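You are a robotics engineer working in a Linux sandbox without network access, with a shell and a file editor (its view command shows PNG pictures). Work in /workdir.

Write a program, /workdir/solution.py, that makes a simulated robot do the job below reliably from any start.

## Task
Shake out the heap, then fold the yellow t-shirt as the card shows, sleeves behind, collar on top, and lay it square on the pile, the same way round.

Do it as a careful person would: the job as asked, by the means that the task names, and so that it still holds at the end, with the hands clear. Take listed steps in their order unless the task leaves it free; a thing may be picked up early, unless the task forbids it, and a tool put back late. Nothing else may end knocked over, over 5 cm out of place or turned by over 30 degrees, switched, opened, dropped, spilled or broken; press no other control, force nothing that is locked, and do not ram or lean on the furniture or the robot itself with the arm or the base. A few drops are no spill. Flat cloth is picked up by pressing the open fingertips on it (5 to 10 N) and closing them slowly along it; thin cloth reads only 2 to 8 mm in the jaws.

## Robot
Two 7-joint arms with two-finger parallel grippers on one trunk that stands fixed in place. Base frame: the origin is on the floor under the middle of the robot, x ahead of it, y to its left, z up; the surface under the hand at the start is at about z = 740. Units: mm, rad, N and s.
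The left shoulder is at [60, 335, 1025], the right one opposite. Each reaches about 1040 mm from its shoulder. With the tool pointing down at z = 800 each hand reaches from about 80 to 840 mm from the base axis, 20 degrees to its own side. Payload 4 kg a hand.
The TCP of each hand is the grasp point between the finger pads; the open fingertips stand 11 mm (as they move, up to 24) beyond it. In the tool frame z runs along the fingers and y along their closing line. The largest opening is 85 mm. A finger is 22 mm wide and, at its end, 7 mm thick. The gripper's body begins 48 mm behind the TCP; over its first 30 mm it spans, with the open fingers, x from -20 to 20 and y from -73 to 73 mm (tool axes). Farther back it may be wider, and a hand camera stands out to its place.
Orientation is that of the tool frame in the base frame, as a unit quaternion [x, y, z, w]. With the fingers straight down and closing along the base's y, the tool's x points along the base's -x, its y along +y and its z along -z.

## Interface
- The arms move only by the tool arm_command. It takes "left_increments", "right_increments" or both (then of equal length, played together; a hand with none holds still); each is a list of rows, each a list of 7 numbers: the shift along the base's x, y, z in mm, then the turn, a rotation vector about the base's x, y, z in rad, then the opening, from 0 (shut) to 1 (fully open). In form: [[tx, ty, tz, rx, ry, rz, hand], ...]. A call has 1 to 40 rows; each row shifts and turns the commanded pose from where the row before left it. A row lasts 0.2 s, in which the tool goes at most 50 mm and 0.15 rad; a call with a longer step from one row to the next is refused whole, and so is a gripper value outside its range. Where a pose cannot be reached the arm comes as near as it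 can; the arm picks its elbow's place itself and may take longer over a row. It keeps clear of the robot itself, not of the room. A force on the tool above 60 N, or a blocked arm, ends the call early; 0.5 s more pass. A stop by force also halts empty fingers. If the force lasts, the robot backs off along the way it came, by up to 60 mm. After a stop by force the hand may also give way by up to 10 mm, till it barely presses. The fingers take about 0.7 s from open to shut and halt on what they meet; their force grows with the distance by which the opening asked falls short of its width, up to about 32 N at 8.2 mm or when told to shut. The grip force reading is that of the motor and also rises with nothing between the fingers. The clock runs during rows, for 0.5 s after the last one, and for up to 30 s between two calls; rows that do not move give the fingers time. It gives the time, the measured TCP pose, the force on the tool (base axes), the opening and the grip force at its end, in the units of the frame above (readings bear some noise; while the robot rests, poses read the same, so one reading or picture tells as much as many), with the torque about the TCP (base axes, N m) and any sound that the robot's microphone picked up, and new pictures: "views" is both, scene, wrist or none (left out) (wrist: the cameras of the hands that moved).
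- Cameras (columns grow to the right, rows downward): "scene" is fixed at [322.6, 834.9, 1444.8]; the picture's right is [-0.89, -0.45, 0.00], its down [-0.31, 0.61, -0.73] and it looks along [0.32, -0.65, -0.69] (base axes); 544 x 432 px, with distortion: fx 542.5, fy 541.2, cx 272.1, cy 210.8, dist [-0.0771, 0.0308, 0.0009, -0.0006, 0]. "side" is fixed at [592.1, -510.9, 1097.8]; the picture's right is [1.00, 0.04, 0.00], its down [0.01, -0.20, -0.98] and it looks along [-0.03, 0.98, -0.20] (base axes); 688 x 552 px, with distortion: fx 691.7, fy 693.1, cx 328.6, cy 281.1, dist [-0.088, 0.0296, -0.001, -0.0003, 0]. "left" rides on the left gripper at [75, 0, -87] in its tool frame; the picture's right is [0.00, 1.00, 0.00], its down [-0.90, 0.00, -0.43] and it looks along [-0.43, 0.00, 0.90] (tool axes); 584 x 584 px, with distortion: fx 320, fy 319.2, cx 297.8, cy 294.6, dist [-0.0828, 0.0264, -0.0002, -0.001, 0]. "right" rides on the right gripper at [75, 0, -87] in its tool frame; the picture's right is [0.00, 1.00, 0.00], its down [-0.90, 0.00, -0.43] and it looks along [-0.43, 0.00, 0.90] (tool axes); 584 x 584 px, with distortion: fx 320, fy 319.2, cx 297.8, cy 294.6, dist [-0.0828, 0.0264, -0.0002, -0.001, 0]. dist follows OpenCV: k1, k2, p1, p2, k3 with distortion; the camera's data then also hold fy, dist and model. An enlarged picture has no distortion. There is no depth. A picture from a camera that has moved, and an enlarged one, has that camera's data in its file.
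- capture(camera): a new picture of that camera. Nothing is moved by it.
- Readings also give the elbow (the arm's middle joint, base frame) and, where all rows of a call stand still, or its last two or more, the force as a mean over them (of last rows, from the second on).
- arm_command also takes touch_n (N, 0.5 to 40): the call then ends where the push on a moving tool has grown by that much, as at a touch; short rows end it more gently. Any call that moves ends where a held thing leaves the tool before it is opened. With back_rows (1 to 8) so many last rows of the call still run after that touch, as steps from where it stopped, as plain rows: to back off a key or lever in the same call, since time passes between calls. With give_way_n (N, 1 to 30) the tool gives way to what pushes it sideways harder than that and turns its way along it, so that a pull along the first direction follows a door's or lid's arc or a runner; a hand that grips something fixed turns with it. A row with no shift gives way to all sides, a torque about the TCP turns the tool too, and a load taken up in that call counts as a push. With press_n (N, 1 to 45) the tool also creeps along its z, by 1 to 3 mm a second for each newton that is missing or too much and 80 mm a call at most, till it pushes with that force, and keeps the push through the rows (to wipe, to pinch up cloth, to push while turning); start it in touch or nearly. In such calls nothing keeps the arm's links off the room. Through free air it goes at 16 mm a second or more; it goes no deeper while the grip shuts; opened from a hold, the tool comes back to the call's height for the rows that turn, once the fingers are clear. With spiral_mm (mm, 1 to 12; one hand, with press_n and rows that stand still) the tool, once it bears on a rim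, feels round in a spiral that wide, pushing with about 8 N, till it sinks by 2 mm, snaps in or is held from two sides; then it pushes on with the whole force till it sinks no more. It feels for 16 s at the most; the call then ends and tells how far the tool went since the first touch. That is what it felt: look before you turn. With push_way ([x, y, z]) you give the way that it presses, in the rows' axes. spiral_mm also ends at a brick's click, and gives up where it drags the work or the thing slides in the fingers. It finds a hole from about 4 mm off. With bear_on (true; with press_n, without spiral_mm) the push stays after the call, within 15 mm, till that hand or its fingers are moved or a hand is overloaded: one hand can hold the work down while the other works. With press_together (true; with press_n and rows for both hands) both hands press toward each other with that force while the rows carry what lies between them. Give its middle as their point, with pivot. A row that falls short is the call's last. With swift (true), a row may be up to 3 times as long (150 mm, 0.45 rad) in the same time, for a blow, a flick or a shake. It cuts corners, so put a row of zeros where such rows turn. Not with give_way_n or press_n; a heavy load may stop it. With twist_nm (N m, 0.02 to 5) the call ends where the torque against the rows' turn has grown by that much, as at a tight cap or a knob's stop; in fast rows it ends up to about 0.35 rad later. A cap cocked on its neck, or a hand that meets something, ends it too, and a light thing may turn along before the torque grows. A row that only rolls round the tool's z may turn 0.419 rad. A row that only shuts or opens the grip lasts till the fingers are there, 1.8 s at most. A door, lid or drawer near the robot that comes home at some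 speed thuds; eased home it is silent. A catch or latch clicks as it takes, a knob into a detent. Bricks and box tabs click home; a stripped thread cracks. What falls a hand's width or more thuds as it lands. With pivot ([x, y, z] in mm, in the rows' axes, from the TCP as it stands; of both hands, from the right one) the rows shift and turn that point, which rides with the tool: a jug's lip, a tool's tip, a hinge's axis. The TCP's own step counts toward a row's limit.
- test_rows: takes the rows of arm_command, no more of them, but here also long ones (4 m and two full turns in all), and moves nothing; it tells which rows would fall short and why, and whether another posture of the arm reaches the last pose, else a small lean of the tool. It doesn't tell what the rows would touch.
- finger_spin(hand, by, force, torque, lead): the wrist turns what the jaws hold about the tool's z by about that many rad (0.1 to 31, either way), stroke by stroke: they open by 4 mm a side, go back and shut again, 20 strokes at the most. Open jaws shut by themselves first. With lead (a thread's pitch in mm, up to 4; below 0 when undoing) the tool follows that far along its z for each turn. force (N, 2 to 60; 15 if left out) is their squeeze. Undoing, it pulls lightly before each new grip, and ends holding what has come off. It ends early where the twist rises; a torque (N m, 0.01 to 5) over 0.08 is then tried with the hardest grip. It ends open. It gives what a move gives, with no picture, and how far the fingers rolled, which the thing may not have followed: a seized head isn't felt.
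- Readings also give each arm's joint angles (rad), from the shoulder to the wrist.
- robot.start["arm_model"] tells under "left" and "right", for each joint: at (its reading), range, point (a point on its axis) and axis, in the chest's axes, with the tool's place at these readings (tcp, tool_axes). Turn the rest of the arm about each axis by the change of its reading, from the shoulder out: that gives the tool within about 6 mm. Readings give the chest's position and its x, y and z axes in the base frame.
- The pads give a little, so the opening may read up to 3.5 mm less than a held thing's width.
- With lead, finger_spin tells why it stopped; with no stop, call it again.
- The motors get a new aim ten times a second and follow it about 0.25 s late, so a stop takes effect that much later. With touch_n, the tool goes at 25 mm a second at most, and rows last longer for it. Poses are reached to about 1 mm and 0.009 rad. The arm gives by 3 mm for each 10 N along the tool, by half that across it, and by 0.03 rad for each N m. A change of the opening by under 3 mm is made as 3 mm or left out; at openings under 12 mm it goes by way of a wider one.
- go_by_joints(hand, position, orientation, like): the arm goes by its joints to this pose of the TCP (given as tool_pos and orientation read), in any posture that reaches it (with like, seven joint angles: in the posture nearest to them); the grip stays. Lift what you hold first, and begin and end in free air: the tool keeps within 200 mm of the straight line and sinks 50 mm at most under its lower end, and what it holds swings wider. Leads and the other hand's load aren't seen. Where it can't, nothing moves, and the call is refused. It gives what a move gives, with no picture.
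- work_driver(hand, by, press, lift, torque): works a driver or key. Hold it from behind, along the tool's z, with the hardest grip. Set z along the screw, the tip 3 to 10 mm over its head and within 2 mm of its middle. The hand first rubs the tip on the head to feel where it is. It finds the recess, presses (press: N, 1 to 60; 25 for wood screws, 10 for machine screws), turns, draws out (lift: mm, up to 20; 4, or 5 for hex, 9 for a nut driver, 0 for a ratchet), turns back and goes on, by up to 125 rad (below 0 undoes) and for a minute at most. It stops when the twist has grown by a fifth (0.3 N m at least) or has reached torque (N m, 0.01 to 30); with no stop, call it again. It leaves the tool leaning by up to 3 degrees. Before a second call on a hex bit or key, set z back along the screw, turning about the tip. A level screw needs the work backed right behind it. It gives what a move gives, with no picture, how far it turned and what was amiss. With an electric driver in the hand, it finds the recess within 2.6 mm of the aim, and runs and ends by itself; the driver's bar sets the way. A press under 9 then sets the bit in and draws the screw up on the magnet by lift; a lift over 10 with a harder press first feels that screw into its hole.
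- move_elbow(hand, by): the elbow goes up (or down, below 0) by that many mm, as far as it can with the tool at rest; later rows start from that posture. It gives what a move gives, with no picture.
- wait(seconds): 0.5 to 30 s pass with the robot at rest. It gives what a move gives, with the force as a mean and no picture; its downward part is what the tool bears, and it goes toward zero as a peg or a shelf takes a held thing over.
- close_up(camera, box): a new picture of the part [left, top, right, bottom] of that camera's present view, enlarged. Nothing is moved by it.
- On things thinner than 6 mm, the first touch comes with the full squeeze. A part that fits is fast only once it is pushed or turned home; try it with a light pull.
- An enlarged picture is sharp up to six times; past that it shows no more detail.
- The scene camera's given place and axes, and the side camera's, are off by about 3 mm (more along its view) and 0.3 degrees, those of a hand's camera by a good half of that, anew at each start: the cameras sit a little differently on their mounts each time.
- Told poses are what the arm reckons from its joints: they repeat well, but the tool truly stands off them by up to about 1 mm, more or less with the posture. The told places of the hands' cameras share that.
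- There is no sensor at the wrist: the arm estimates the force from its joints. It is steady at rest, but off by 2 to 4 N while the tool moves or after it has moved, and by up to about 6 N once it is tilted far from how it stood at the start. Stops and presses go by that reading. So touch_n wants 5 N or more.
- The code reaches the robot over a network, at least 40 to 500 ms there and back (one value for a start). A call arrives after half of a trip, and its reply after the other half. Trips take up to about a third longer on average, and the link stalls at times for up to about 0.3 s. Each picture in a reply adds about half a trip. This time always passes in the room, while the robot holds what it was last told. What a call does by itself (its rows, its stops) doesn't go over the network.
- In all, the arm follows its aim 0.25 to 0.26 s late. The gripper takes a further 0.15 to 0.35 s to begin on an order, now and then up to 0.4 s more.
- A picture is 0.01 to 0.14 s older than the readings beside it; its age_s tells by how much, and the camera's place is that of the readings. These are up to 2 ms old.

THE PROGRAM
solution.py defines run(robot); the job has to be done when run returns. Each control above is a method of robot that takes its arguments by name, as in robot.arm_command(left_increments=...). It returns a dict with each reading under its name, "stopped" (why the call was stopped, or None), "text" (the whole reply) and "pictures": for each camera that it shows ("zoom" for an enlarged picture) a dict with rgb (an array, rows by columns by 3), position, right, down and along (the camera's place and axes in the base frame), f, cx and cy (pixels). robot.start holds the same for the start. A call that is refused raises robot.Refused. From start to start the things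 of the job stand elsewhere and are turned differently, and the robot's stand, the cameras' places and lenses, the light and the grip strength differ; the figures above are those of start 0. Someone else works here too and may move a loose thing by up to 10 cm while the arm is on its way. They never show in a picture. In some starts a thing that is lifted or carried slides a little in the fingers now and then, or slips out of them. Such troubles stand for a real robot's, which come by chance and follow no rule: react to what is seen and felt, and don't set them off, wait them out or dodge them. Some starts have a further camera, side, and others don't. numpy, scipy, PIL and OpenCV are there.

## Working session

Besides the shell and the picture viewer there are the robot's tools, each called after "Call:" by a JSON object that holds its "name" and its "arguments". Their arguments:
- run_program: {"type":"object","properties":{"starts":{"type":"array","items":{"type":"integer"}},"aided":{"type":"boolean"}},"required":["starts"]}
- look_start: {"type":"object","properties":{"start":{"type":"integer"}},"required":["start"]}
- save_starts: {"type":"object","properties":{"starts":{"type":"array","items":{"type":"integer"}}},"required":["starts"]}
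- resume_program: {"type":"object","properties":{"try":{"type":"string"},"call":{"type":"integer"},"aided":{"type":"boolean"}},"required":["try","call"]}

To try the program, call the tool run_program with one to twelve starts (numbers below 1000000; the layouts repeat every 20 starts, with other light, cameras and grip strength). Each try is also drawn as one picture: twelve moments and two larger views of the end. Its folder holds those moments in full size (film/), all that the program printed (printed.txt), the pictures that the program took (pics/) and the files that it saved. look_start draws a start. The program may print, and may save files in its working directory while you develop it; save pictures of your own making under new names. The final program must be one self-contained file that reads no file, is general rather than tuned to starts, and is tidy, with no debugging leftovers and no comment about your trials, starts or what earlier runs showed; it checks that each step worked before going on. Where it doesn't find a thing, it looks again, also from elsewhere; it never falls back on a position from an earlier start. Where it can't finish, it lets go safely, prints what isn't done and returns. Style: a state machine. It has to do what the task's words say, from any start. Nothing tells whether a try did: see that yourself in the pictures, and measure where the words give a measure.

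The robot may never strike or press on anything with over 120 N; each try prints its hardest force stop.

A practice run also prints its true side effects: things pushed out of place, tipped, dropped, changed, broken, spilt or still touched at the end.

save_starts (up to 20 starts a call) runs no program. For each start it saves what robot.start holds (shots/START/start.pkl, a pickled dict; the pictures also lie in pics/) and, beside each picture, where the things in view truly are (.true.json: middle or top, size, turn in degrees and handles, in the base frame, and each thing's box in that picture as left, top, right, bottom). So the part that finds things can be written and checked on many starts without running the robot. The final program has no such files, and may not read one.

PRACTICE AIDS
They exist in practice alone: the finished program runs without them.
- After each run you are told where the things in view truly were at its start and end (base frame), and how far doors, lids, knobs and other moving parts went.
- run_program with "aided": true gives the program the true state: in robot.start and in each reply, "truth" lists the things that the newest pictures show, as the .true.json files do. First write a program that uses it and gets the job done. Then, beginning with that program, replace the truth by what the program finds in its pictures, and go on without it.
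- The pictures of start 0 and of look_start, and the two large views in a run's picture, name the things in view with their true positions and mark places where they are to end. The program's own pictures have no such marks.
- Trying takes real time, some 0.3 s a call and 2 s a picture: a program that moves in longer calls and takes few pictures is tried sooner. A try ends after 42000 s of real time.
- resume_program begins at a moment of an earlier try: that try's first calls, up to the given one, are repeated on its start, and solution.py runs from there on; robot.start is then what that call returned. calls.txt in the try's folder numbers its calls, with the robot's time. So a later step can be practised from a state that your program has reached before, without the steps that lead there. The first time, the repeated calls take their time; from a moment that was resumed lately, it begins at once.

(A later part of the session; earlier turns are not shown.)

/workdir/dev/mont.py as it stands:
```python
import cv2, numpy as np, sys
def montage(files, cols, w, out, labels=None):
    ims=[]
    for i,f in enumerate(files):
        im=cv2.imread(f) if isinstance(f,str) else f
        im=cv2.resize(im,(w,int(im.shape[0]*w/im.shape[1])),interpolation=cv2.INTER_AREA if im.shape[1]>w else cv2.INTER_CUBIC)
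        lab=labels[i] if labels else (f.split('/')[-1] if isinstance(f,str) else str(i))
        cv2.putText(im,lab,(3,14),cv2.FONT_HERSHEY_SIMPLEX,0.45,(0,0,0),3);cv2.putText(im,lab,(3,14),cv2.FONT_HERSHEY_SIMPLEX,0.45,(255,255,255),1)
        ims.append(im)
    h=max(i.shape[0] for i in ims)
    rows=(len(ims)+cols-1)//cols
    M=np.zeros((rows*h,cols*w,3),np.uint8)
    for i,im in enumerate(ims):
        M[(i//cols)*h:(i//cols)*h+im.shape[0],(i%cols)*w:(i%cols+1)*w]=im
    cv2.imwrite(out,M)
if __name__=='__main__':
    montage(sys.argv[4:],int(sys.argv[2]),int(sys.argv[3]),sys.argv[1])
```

View /workdir/out/m_scene.png

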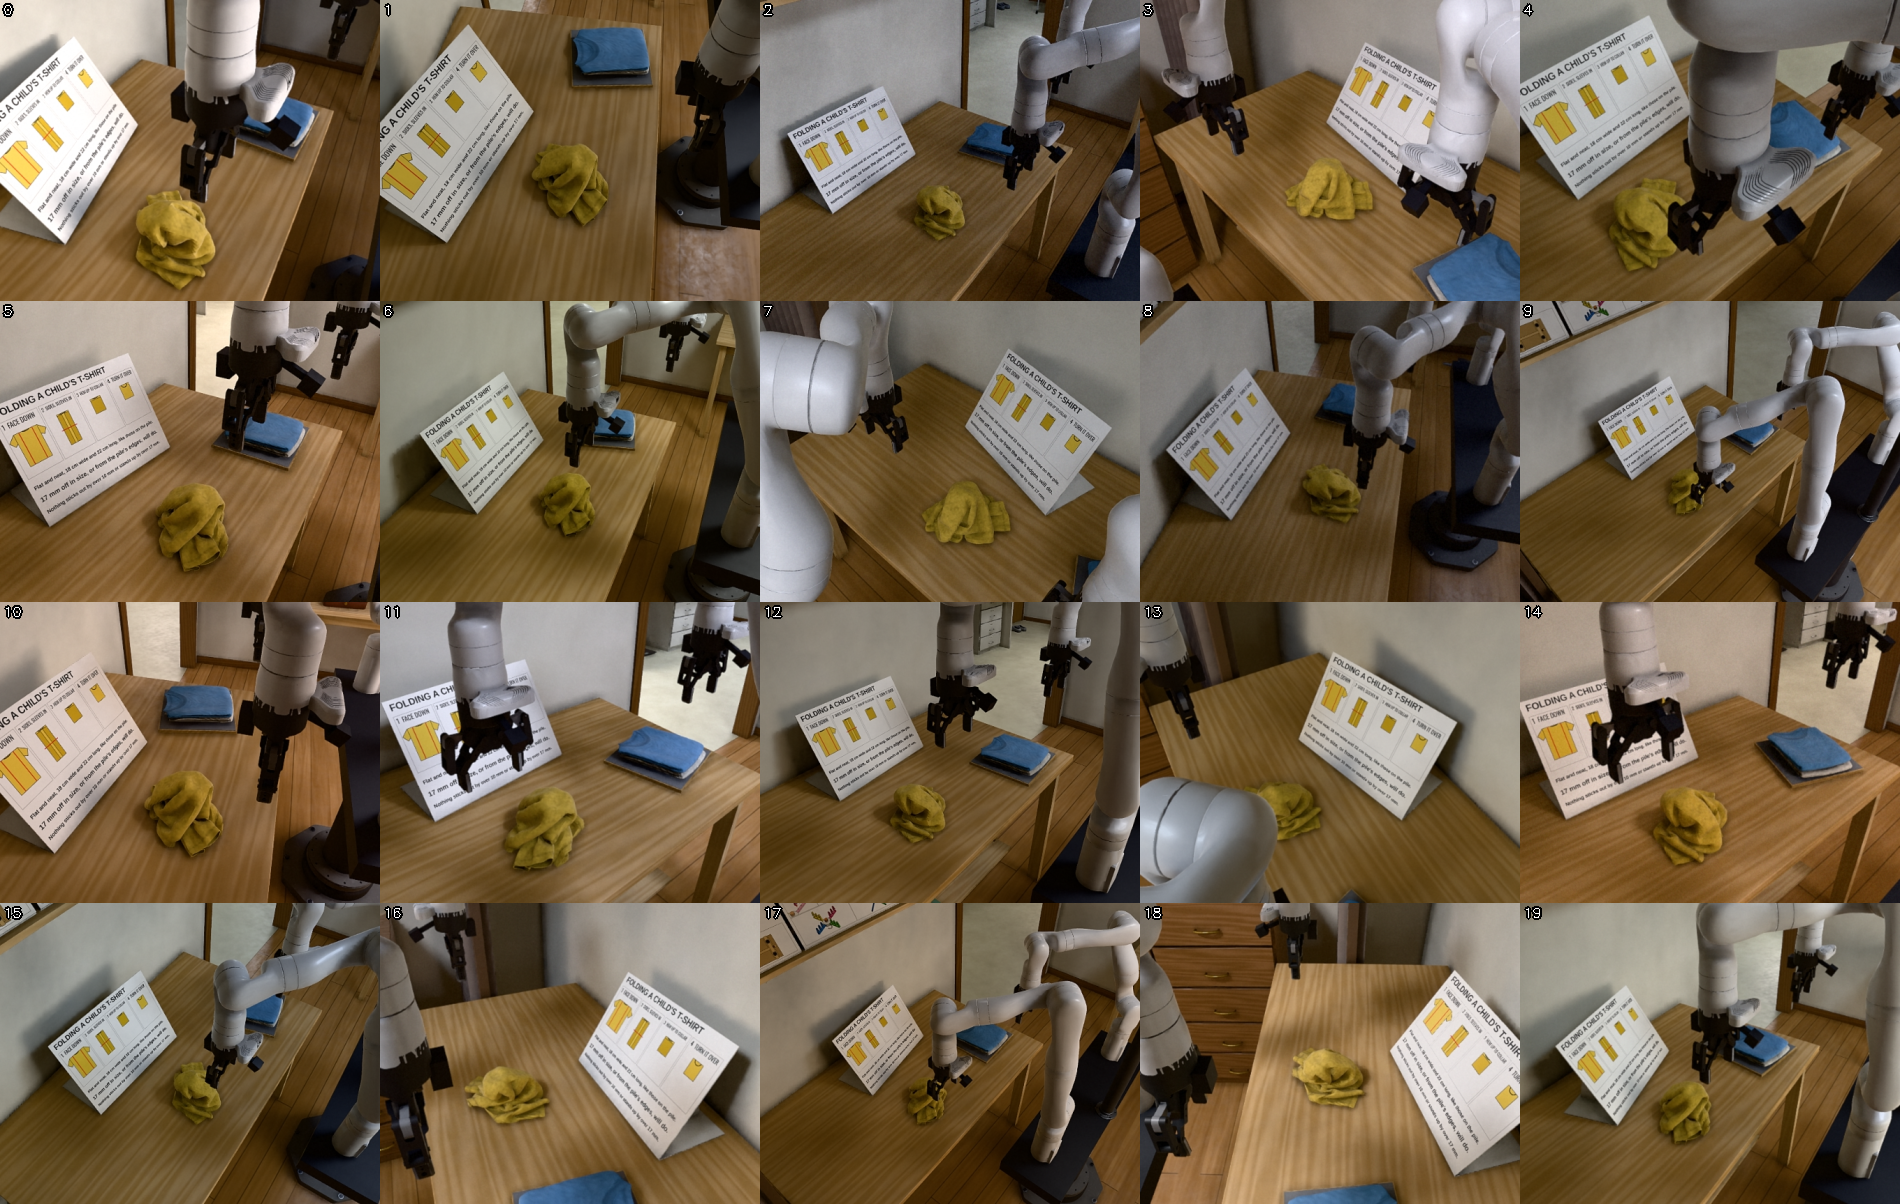

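View /workdir/out/m_right.png

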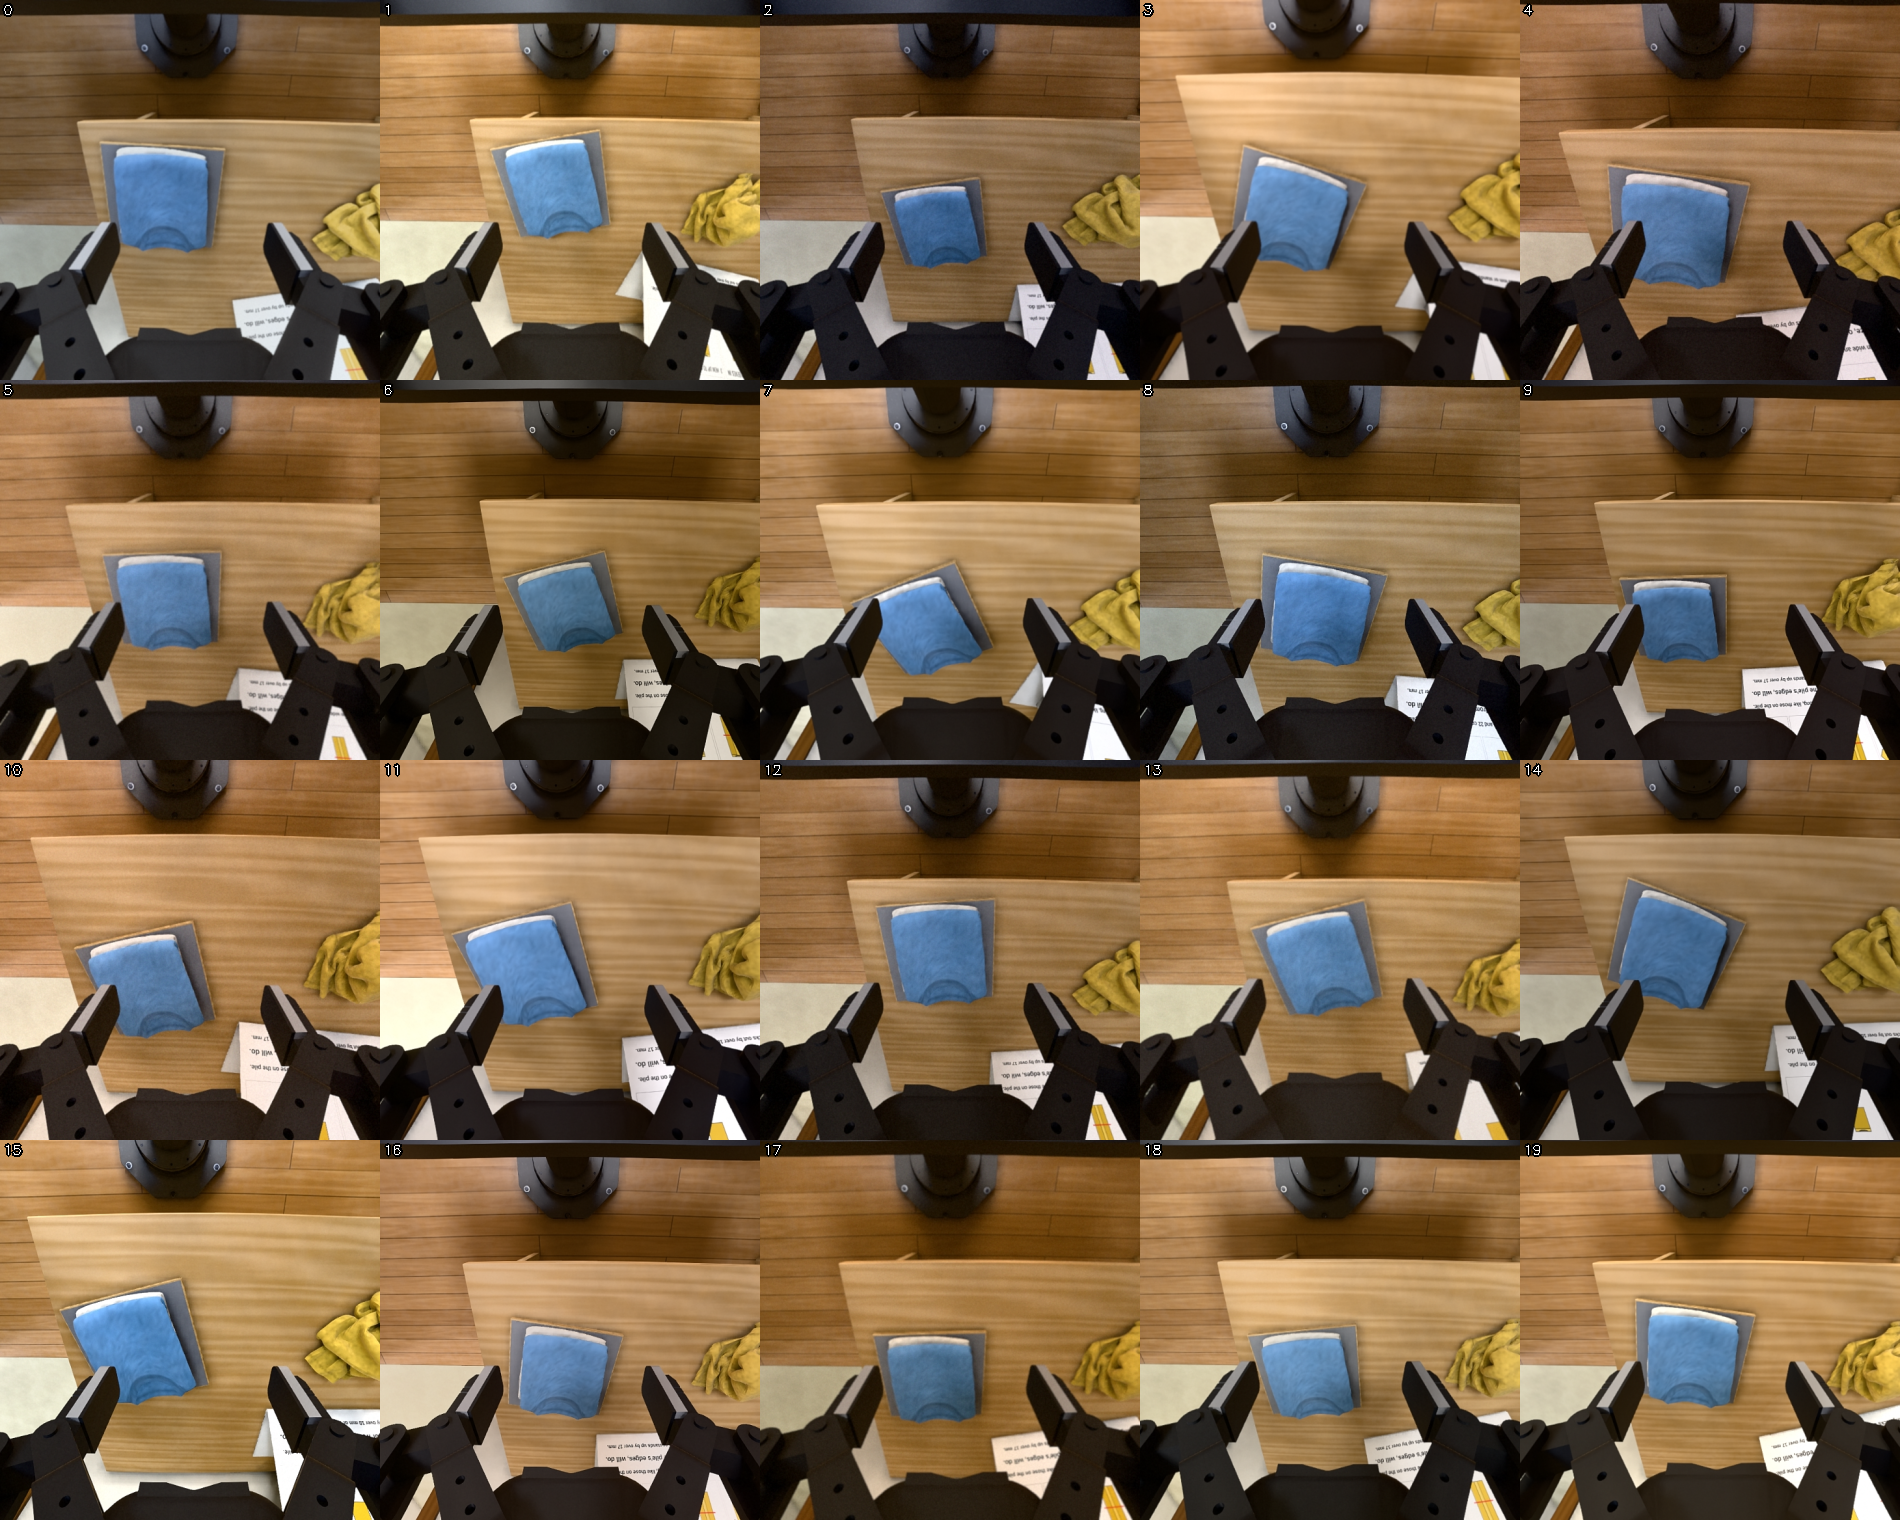

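View /workdir/out/m_left.png

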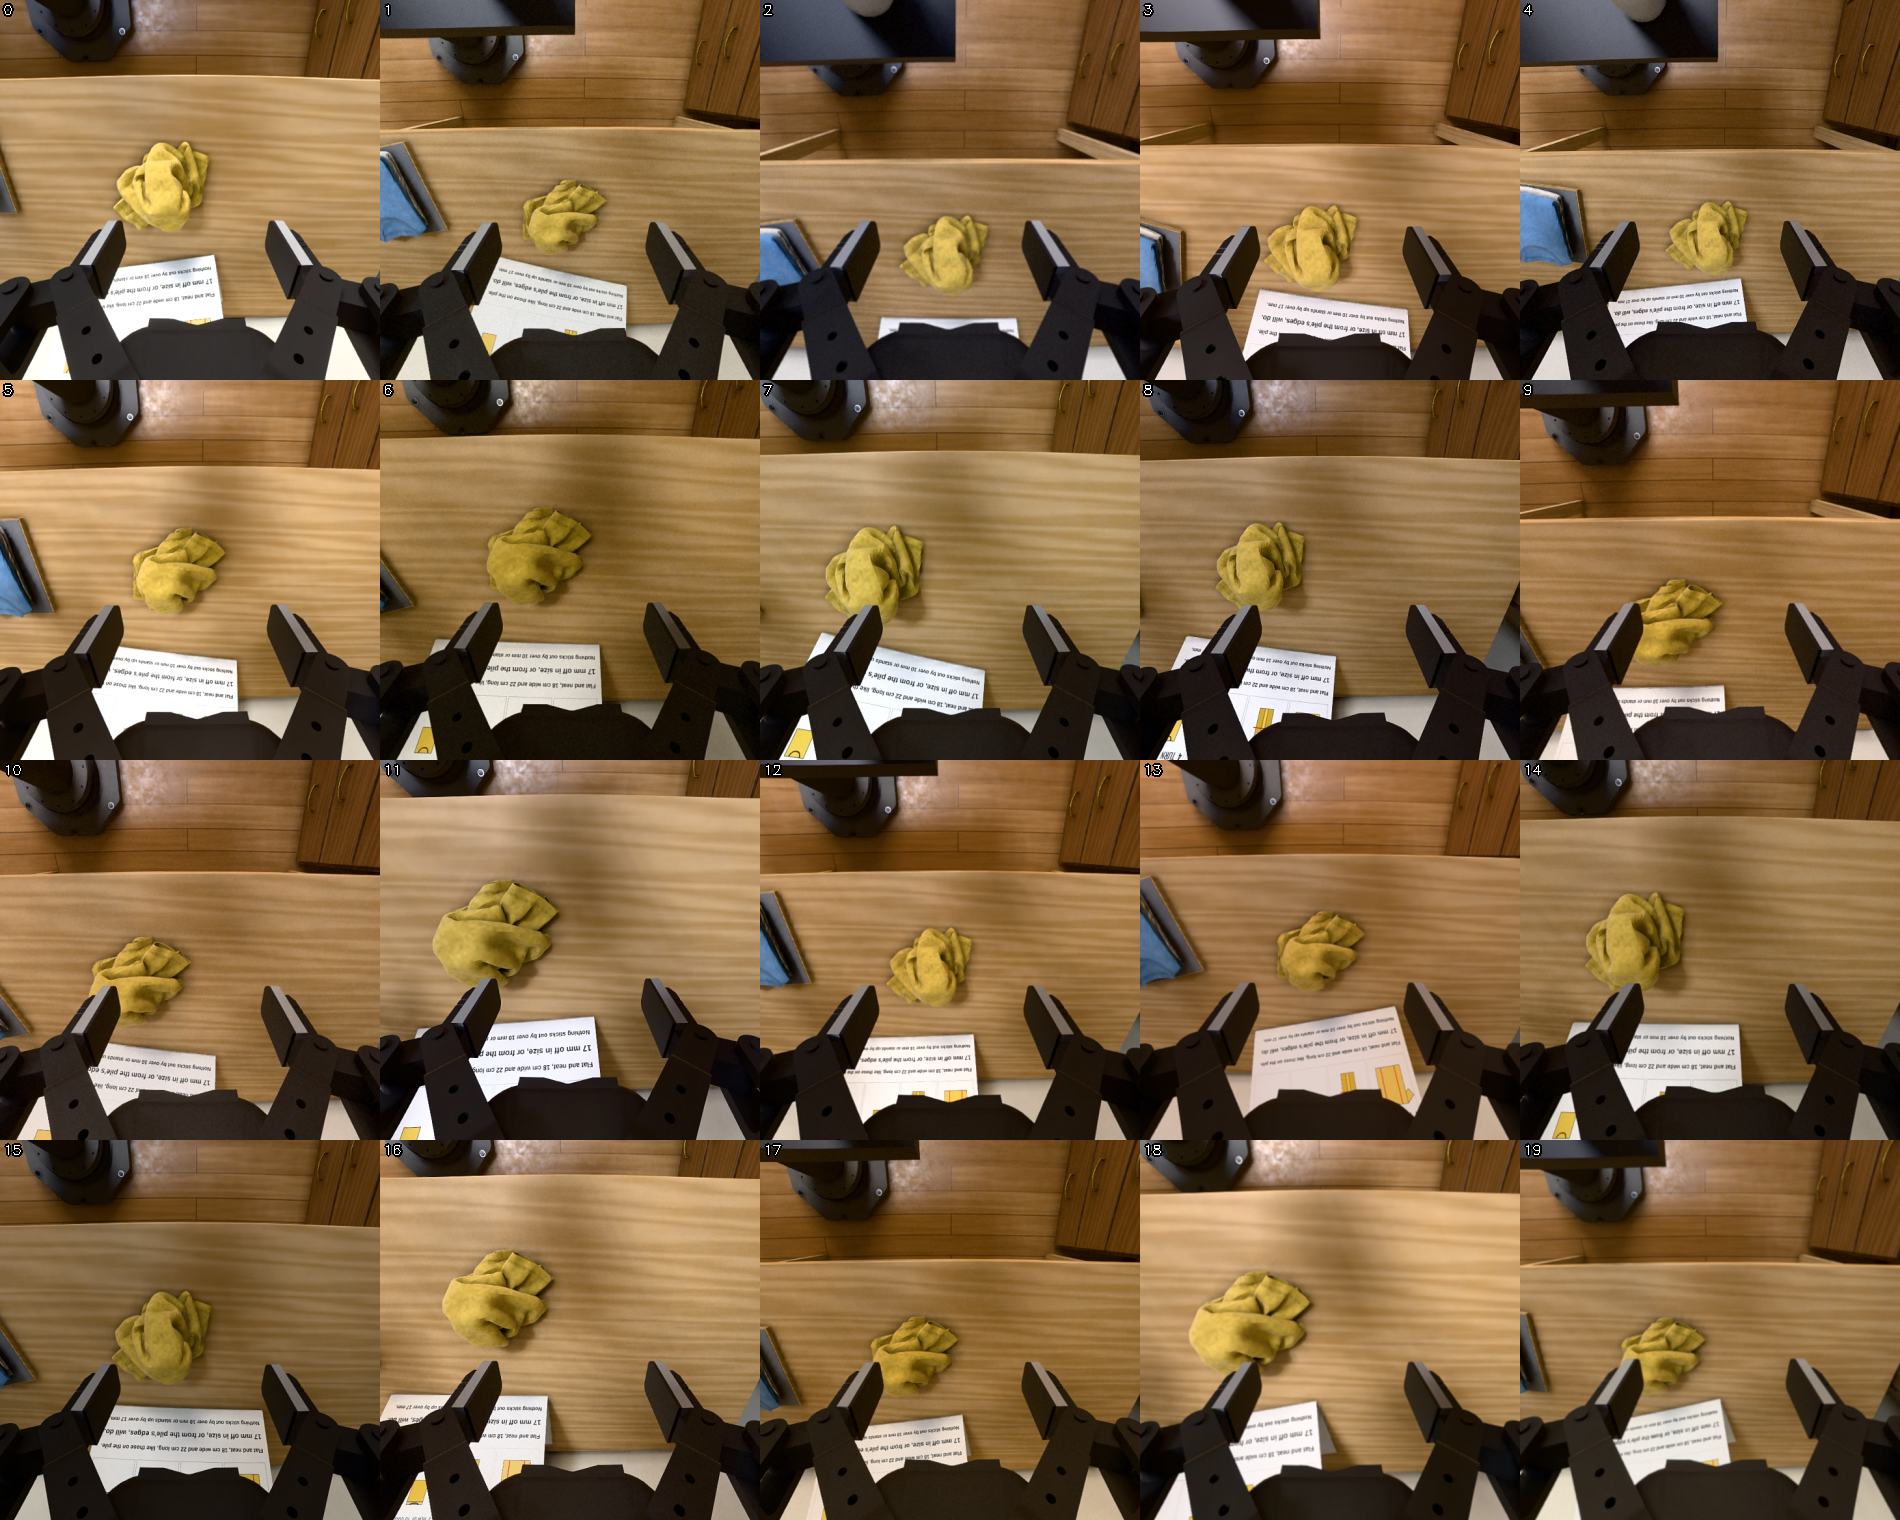

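```bash
cd /workdir; cat > dev/lib0.py <<'E'
import time, math, pickle
import numpy as np, cv2
from scipy.spatial.transform import Rotation as Rot, Slerp
H=('left','right')
DOWN=Rot.from_quat([0,1,0,0])
def ori(yaw=0.0,pitch=0.0,roll=0.0):
    return Rot.from_euler('z',yaw,degrees=True)*Rot.from_euler('y',-pitch,degrees=True)*Rot.from_euler('x',roll,degrees=True)*DOWN
class Rig:
    def __init__(s,robot):
        s.r=robot; s.last=robot.start; s.n=0; s.t0=time.time()
        s.grip={h:(1.0 if s.last[h+'_grip_width']>80 else 0.0 if s.last[h+'_grip_width']<12 else s.last[h+'_grip_width']/85) for h in H}
        s.sync()
    def sync(s):
        s.p={h:np.array(s.last[h+'_tool_pos'],float) for h in H}
        s.q={h:Rot.from_quat(s.last[h+'_orientation']) for h in H}
    def log(s,tag=''):
        l=s.last
        print(f"[{tag}] t={l['time_s']:.1f} real={time.time()-s.t0:.0f}", 'stop',l['stopped'], *[f"{h[0]}: {l[h+'_tool_pos']} F{l[h+'_wrist_force']} w{l[h+'_grip_width']} g{l[h+'_grip_force']}" for h in H],flush=True)
    def cmd(s,rows,tag='',**kw):
        n=len(next(iter(rows.values())))
        for i in range(0,n,40):
            s.last=s.r.arm_command(**{h+'_increments':[[float(x) for x in r] for r in v[i:i+40]] for h,v in rows.items()},**kw)
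            if s.last['stopped']: break
        for h,v in rows.items(): s.grip[h]=v[-1][6]
        s.sync(); s.log(tag)
        return s.last
    def path(s,ways,step=45,turn=0.14,tag='',**kw):
        # ways: list of dict hand->(pos,ori,grip)
        hands=sorted({h for w in ways for h in w if h in H})
        rows={h:[] for h in hands}
        p={h:s.p[h].copy() for h in hands}; q={h:s.q[h] for h in hands}; g=dict(s.grip)
        for w in ways:
            d={};n=w.get('n',1)
            for h in hands:
                t=w.get(h,(None,None,None)); t=tuple(t)+(None,)*(3-len(t))
                tp=p[h] if t[0] is None else np.array(t[0],float); tq=q[h] if t[1] is None else t[1]; tg=g[h] if t[2] is None else t[2]
                rv=(tq*q[h].inv()).as_rotvec()
                d[h]=(tp-p[h],rv,g[h],tg); p[h]=tp;q[h]=tq;g[h]=tg
                n=max(n,math.ceil(np.linalg.norm(d[h][0])/w.get('step',step)),math.ceil(np.linalg.norm(rv)/turn))
            for h in hands:
                for i in range(n):
                    rows[h].append([*(d[h][0]/n),*(d[h][1]/n),d[h][2]+(d[h][3]-d[h][2])*(i+1)/n])
        return s.cmd(rows,tag,**kw)
    def go(s,tag='',left=None,right=None,**kw):
        w={}
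        if left is not None: w['left']=left
        if right is not None: w['right']=right
        return s.path([w],tag=tag,**kw)
    def shot(s,cam):
        r=s.r.capture(camera=cam); s.truth=r.get('truth'); return r['pictures'][cam]
    def zoom(s,cam,box):
        r=s.r.close_up(camera=cam,box=[int(b) for b in box]); return r['pictures']['zoom']
    def shirt(s):
        for t in (s.truth or []):
            if 'yellow' in t['name']: return t
E
cat > dev/p1.py <<'E'
def run(robot):
    R=Rig(robot)
    print(robot.start.get('truth'))
    R.go('up',left=([450,430,1250],ori(0,0)),right=([450,0,1250],ori(0,0)))
    R.shot('left');R.shot('right'); print(R.truth); R.log('shot')
    R.go('tilt',left=([560,430,1250],ori(0,-25)),right=([560,0,1250],ori(0,-25)))
    R.shot('left');R.shot('right'); R.log('shot')
    z=R.zoom('left',[200,200,400,400]); print({k:(v if k!='rgb' else v.shape) for k,v in z.items()})
    z=R.zoom('left',[0,0,584,584]); print({k:(v if k!='rgb' else v.shape) for k,v in z.items()})
    z=R.zoom('right',[200,200,400,400]); print({k:(v if k!='rgb' else v.shape) for k,v in z.items()})
    R.go('card',left=([480,430,1100],ori(0,45)))
    R.shot('left'); R.zoom('left',[100,50,500,400])
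    R.go('over',left=([569,439,950],ori(0,0)))
    R.go('down',left=([569,439,810],ori(0,0)))
    R.path([{'left':(None,None,0.0),'n':6}],tag='shut')
    R.go('lift',left=([500,400,1250],ori(0,0)))
    print(R.last['text'])
    R.shot('scene');R.shot('side');R.shot('left');print(R.truth)
    R.go('look',right=([480,-50,1050],ori(90,60)))
    R.shot('right');print(R.truth)
E
cat dev/lib0.py dev/p1.py > solution.py
```

```text
(no output)
```

Call:
{"name": "run_program", "arguments": {"starts": [0], "aided": true}}

```text
start 0: the program ran to its end; ended at 38 s after 21 calls; force stops 0; side effects: child tee is still touched; picture: runs/002_start0/film.png
truly, at the start (base frame, mm): small yellow t-shirt middle [569.0, 439.0, 772.0], its own corners (two of the hem, then the upper outer ends) [[490.0, 434.0, 741.0], [562.0, 443.0, 741.0], [618.0, 341.0, 741.0], [514.0, 516.0, 741.0]], the middle of its top edge [653.0, 417.0, 745.0], 20% lying open; small folded blue t-shirt middle [511.0, -29.0, 785.0], turned -92.0 degrees; small folded cream t-shirt middle [509.0, -40.0, 764.0], turned -95.0 degrees; shirt pile board middle [509.0, -34.0, 747.0], turned -93.0 degrees
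truly, at the end (base frame, mm): small yellow t-shirt middle [494.0, 403.0, 1162.0], its own corners (two of the hem, then the upper outer ends) [[436.0, 368.0, 1102.0], [479.0, 401.0, 1139.0], [559.0, 364.0, 1086.0], [407.0, 397.0, 1002.0]], the middle of its top edge [594.0, 427.0, 1110.0], 13% lying open; small folded blue t-shirt middle [511.0, -29.0, 785.0], turned -92.0 degrees; small folded cream t-shirt middle [509.0, -40.0, 764.0], turned -95.0 degrees; shirt pile board middle [509.0, -34.0, 747.0], turned -93.0 degrees
 809.9] F[1.0, -1.9, 0.2] w8.0 g31.4 r: [438.1, 4.6, 1217.0] F[0.7, -1.0, 0.5] w85.1 g0.1
[lift] t=31.9 real=652 stop None l: [499.5, 400.3, 1248.4] F[0.9, -0.6, -2.7] w8.0 g31.0 r: [438.1, 4.5, 1217.1] F[0.6, -1.1, 0.8] w85.1 g0.1
time_s: 31.9
left_tool_pos: [499.5, 400.3, 1248.4]
left_orientation: [-0.001, 1.0, -0.002, 0.003]
left_wrist_force: [0.9, -0.6, -2.7]
left_ft_torque: [0.1, 0.27, -0.18]
left_grip_width: 8.0
left_grip_force: 31.0
left_joint angles: [-0.171, 0.403, -0.012, 0.686, 0.0, 2.047, -2.985]
left_elbow: [221.0, 363.1, 1412.0]
right_tool_pos: [438.1, 4.5, 1217.1]
right_orientation: [0.001, 1.0, 0.003, 0.001]
right_wrist_force: [0.6, -1.1, 0.8]
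right_ft_torque: [0.17, -0.06, 0.04]
right_grip_width: 85.1
right_grip_force: 0.1
right_joint angles: [0.724, 0.564, 0.012, 0.522, -0.01, 2.051, 2.423]
right_elbow: [231.9, -185.1, 1380.0]
left joints allow a turn about the tool's z of: [5.934, 0.0]
chest position: [0.1, -0.1, 1024.9]
chest axes: [[1.0, 0.0, 0.0], [0.0, 1.0, 0.0], [0.0, 0.0, 1.0]]
[{'name': 'small yellow t-shirt', 'centre': [494.0, 402.0, 1162.0], 'corners': [[587.0, 362.0, 1174.0], [599.0, 425.0, 1118.0], [432.0, 439.0, 1078.0], [392.0, 361.0, 1091.0]], 'top_z': 1274.0, 'own_corners': [[436.0, 367.0, 1102.0], [479.0, 401.0, 1139.0], [559.0, 363.0, 1086.0], [406.0, 394.0, 1003.0]], 'lies_open': 0.13, 'neck': [594.0, 426.0, 1109.0]}, {'name': 'small folded blue t-shirt', 'centre': [511.0, -29.0, 785.0], 'size': [189.0, 229.0, 21.0], 'yaw': -92.0, 'tilt': 0, 'foot_top_z': [775.0, 796.0]}]
[look] t=37.6 real=858 stop None l: [499.4, 400.4, 1248.3] F[-0.9, -1.1, -1.3] w8.0 g31.1 r: [477.2, -46.8, 1060.6] F[3.6, 1.7, 0.6] w85.1 g0.1
[{'name': 'small yellow t-shirt', 'centre': [494.0, 403.0, 1162.0], 'corners': [[587.0, 362.0, 1174.0], [599.0, 426.0, 1118.0], [432.0, 441.0, 1078.0], [394.0, 362.0, 1090.0]], 'top_z': 1274.0, 'own_corners': [[437.0, 368.0, 1101.0], [480.0, 401.0, 1139.0], [559.0, 365.0, 1086.0], [407.0, 397.0, 1002.0]], 'lies_open': 0.13, 'neck': [594.0, 427.0, 1110.0]}, {'name': 'small folded blue t-shirt', 'centre': [511.0, -29.0, 785.0], 'size': [189.0, 229.0, 21.0], 'yaw': -92.0, 'tilt': 0, 'foot_top_z': [775.0, 796.0]}, {'name': 'small folded cream t-shirt', 'centre': [509.0, -40.0, 764.0], 'size': [189.0, 229.0, 21.0], 'yaw': -95.0, 'tilt': 0, 'foot_top_z': [752.0, 776.0]}, {'name': 'shirt pile board', 'centre': [509.0, -34.0, 747.0], 'size': [240.0, 240.0, 14.0], 'yaw': -93.0, 'tilt': 0,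 'foot_top_z': [740.0, 754.0]}]
```

```bash
cd /workdir; cut -c1-330 runs/002_start0/printed.txt | head -30; cat runs/002_start0/calls.txt | cut -c1-200; ls runs/002_start0 runs/002_start0/*/
```

```text
[{'name': 'small yellow t-shirt', 'centre': [569.0, 439.0, 772.0], 'corners': [[668.0, 395.0, 742.0], [499.0, 539.0, 744.0], [468.0, 490.0, 744.0], [617.0, 322.0, 748.0]], 'top_z': 851.0, 'own_corners': [[490.0, 434.0, 741.0], [562.0, 443.0, 741.0], [618.0, 341.0, 741.0], [514.0, 516.0, 741.0]], 'lies_open': 0.2, 'neck': [653.0,
[up] t=1.9 real=8 stop None l: [449.3, 429.7, 1250.0] F[-0.4, 0.4, -1.3] w85.1 g0.1 r: [437.1, 4.6, 1217.9] F[0.8, -1.6, 0.6] w85.1 g0.0
[{'name': 'small yellow t-shirt', 'centre': [569.0, 439.0, 772.0], 'corners': [[668.0, 395.0, 742.0], [499.0, 539.0, 744.0], [468.0, 490.0, 744.0], [617.0, 322.0, 748.0]], 'top_z': 851.0, 'own_corners': [[490.0, 434.0, 741.0], [562.0, 443.0, 741.0], [618.0, 341.0, 741.0], [514.0, 516.0, 741.0]], 'lies_open': 0.2, 'neck': [653.0,
[shot] t=1.9 real=11 stop None l: [449.3, 429.7, 1250.0] F[-0.4, 0.4, -1.3] w85.1 g0.1 r: [437.1, 4.6, 1217.9] F[0.8, -1.6, 0.6] w85.1 g0.0
[tilt] t=4.4 real=20 stop None l: [458.3, 430.5, 1249.0] F[-0.5, -0.3, -1.3] w85.1 g0.0 r: [438.2, 4.2, 1217.2] F[0.4, -0.3, 0.1] w85.1 g0.1
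[shot] t=4.4 real=23 stop None l: [458.3, 430.5, 1249.0] F[-0.5, -0.3, -1.3] w85.1 g0.0 r: [438.2, 4.2, 1217.2] F[0.4, -0.3, 0.1] w85.1 g0.1
{'position': array([ 386.5,  430.2, 1339. ]), 'right': array([0.0013, 1.    , 0.0024]), 'down': array([ 0.9185, -0.0022,  0.3954]), 'along': array([ 0.3954,  0.0017, -0.9185]), 'f': 916.9, 'cx': 285.0, 'cy': 275.8, 'age_s': 0.045, 'rgb': (584, 584, 3)}
{'position': array([ 386.5,  430.2, 1339. ]), 'right': array([0.0013, 1.    , 0.0023]), 'down': array([ 0.9185, -0.0022,  0.3954]), 'along': array([ 0.3954,  0.0017, -0.9185]), 'f': 298.7, 'cx': 296.3, 'cy': 294.2, 'age_s': 0.029, 'rgb': (584, 584, 3)}
{'position': array([ 362.4,    3.7, 1304.6]), 'right': array([0.0019, 1.    , 0.0059]), 'down': array([ 0.902 , -0.0042,  0.4319]), 'along': array([ 0.4319,  0.0044, -0.902 ]), 'f': 916.9, 'cx': 285.0, 'cy': 275.8, 'age_s': 0.034, 'rgb': (584, 584, 3)}
[card] t=7.4 real=37 stop None l: [480.3, 429.6, 1100.5] F[1.6, -1.8, 0.3] w85.1 g0.0 r: [438.2, 4.2, 1217.2] F[1.3, 0.4, -1.6] w85.1 g0.0
[over] t=9.5 real=49 stop None l: [569.2, 438.9, 950.0] F[-1.2, -0.7, -0.2] w85.1 g0.1 r: [438.0, 4.2, 1217.3] F[1.0, -0.3, 0.3] w85.1 g0.0
[down] t=10.9 real=66 stop None l: [568.5, 438.9, 809.4] F[0.9, -1.7, 0.8] w85.1 g0.1 r: [438.0, 4.6, 1217.1] F[0.8, -1.0, 0.4] w85.1 g0.0
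[shut] t=28.6 real=505 stop None l: [568.3, 438.6, 809.9] F[1.0, -1.9, 0.2] w8.0 g31.4 r: [438.1, 4.6, 1217.0] F[0.7, -1.0, 0.5] w85.1 g0.1
[lift] t=31.9 real=652 stop None l: [499.5, 400.3, 1248.4] F[0.9, -0.6, -2.7] w8.0 g31.0 r: [438.1, 4.5, 1217.1] F[0.6, -1.1, 0.8] w85.1 g0.1
time_s: 31.9
left_tool_pos: [499.5, 400.3, 1248.4]
left_orientation: [-0.001, 1.0, -0.002, 0.003]
left_wrist_force: [0.9, -0.6, -2.7]
left_ft_torque: [0.1, 0.27, -0.18]
left_grip_width: 8.0
left_grip_force: 31.0
left_joint angles: [-0.171, 0.403, -0.012, 0.686, 0.0, 2.047, -2.985]
left_elbow: [221.0, 363.1, 1412.0]
right_tool_pos: [438.1, 4.5, 1217.1]
right_orientation: [0.001, 1.0, 0.003, 0.001]
right_wrist_force: [0.6, -1.1, 0.8]
right_ft_torque: [0.17, -0.06, 0.04]
right_grip_width: 85.1
right_grip_force: 0.1
right_joint angles: [0.724, 0.564, 0.012, 0.522, -0.01, 2.051, 2.423]
1 1.9 s arm_command
2 1.9 s capture
3 2.1 s capture
4 4.4 s arm_command
5 4.5 s capture
6 4.6 s capture
7 4.8 s close_up
8 4.9 s close_up
9 5.1 s close_up
10 7.4 s arm_command
11 7.5 s capture
12 7.6 s close_up
13 9.5 s arm_command
14 10.9 s arm_command
15 28.6 s arm_command
16 31.9 s arm_command
17 32.0 s capture
18 32.2 s capture
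19 32.3 s capture
20 37.6 s arm_command
21 37.7 s capture
runs/002_start0:
calls.txt
film
film.png
pics
printed.txt
solution.py

runs/002_start0/film/:
00_0s.png
01_5s.png
02_5s.png
03_11s.png
04_11s.png
05_29s.png
06_29s.png
07_32s.png
08_32s.png
09_38s.png
10_38s.png
11_38s.png

runs/002_start0/pics/:
000_left.json
000_left.png
000_right.json
000_right.png
000_scene.json
000_scene.png
000_side.json
000_side.png
002_left.json
002_left.png
003_right.json
003_right.png
005_left.json
005_left.png
006_right.json
006_right.png
007_zoom.json
007_zoom.png
008_zoom.json
008_zoom.png
009_zoom.json
009_zoom.png
012_left.json
012_left.png
013_zoom.json
013_zoom.png
020_scene.json
020_scene.png
021_side.json
021_side.png
022_left.json
022_left.png
025_right.json
025_right.png
```

View /workdir/runs/002_start0/film.png

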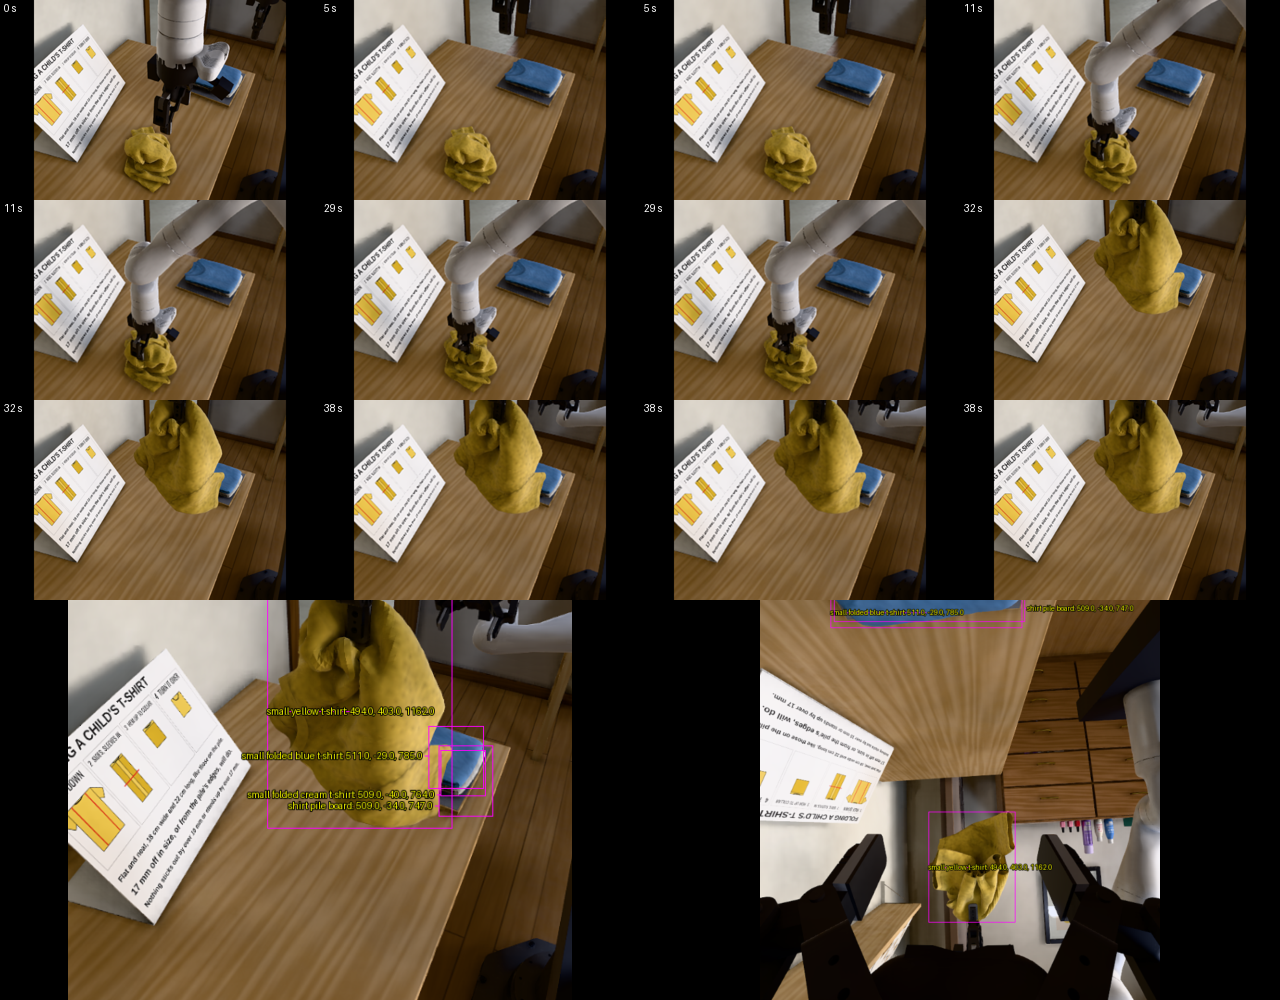

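```bash
cd /workdir; P=runs/002_start0/pics; python3 - <<'E'
import cv2,sys
sys.path.insert(0,'dev')
from mont import montage
P='runs/002_start0/pics/'
a=cv2.imread(P+'013_zoom.png'); print(a.shape)
montage([cv2.rotate(a,cv2.ROTATE_180),cv2.rotate(cv2.imread(P+'012_left.png'),cv2.ROTATE_180),P+'002_left.png',P+'003_right.png',P+'007_zoom.png',P+'009_zoom.png'],3,640,'out/a.png')
E
```

```text
(584, 584, 3)
```

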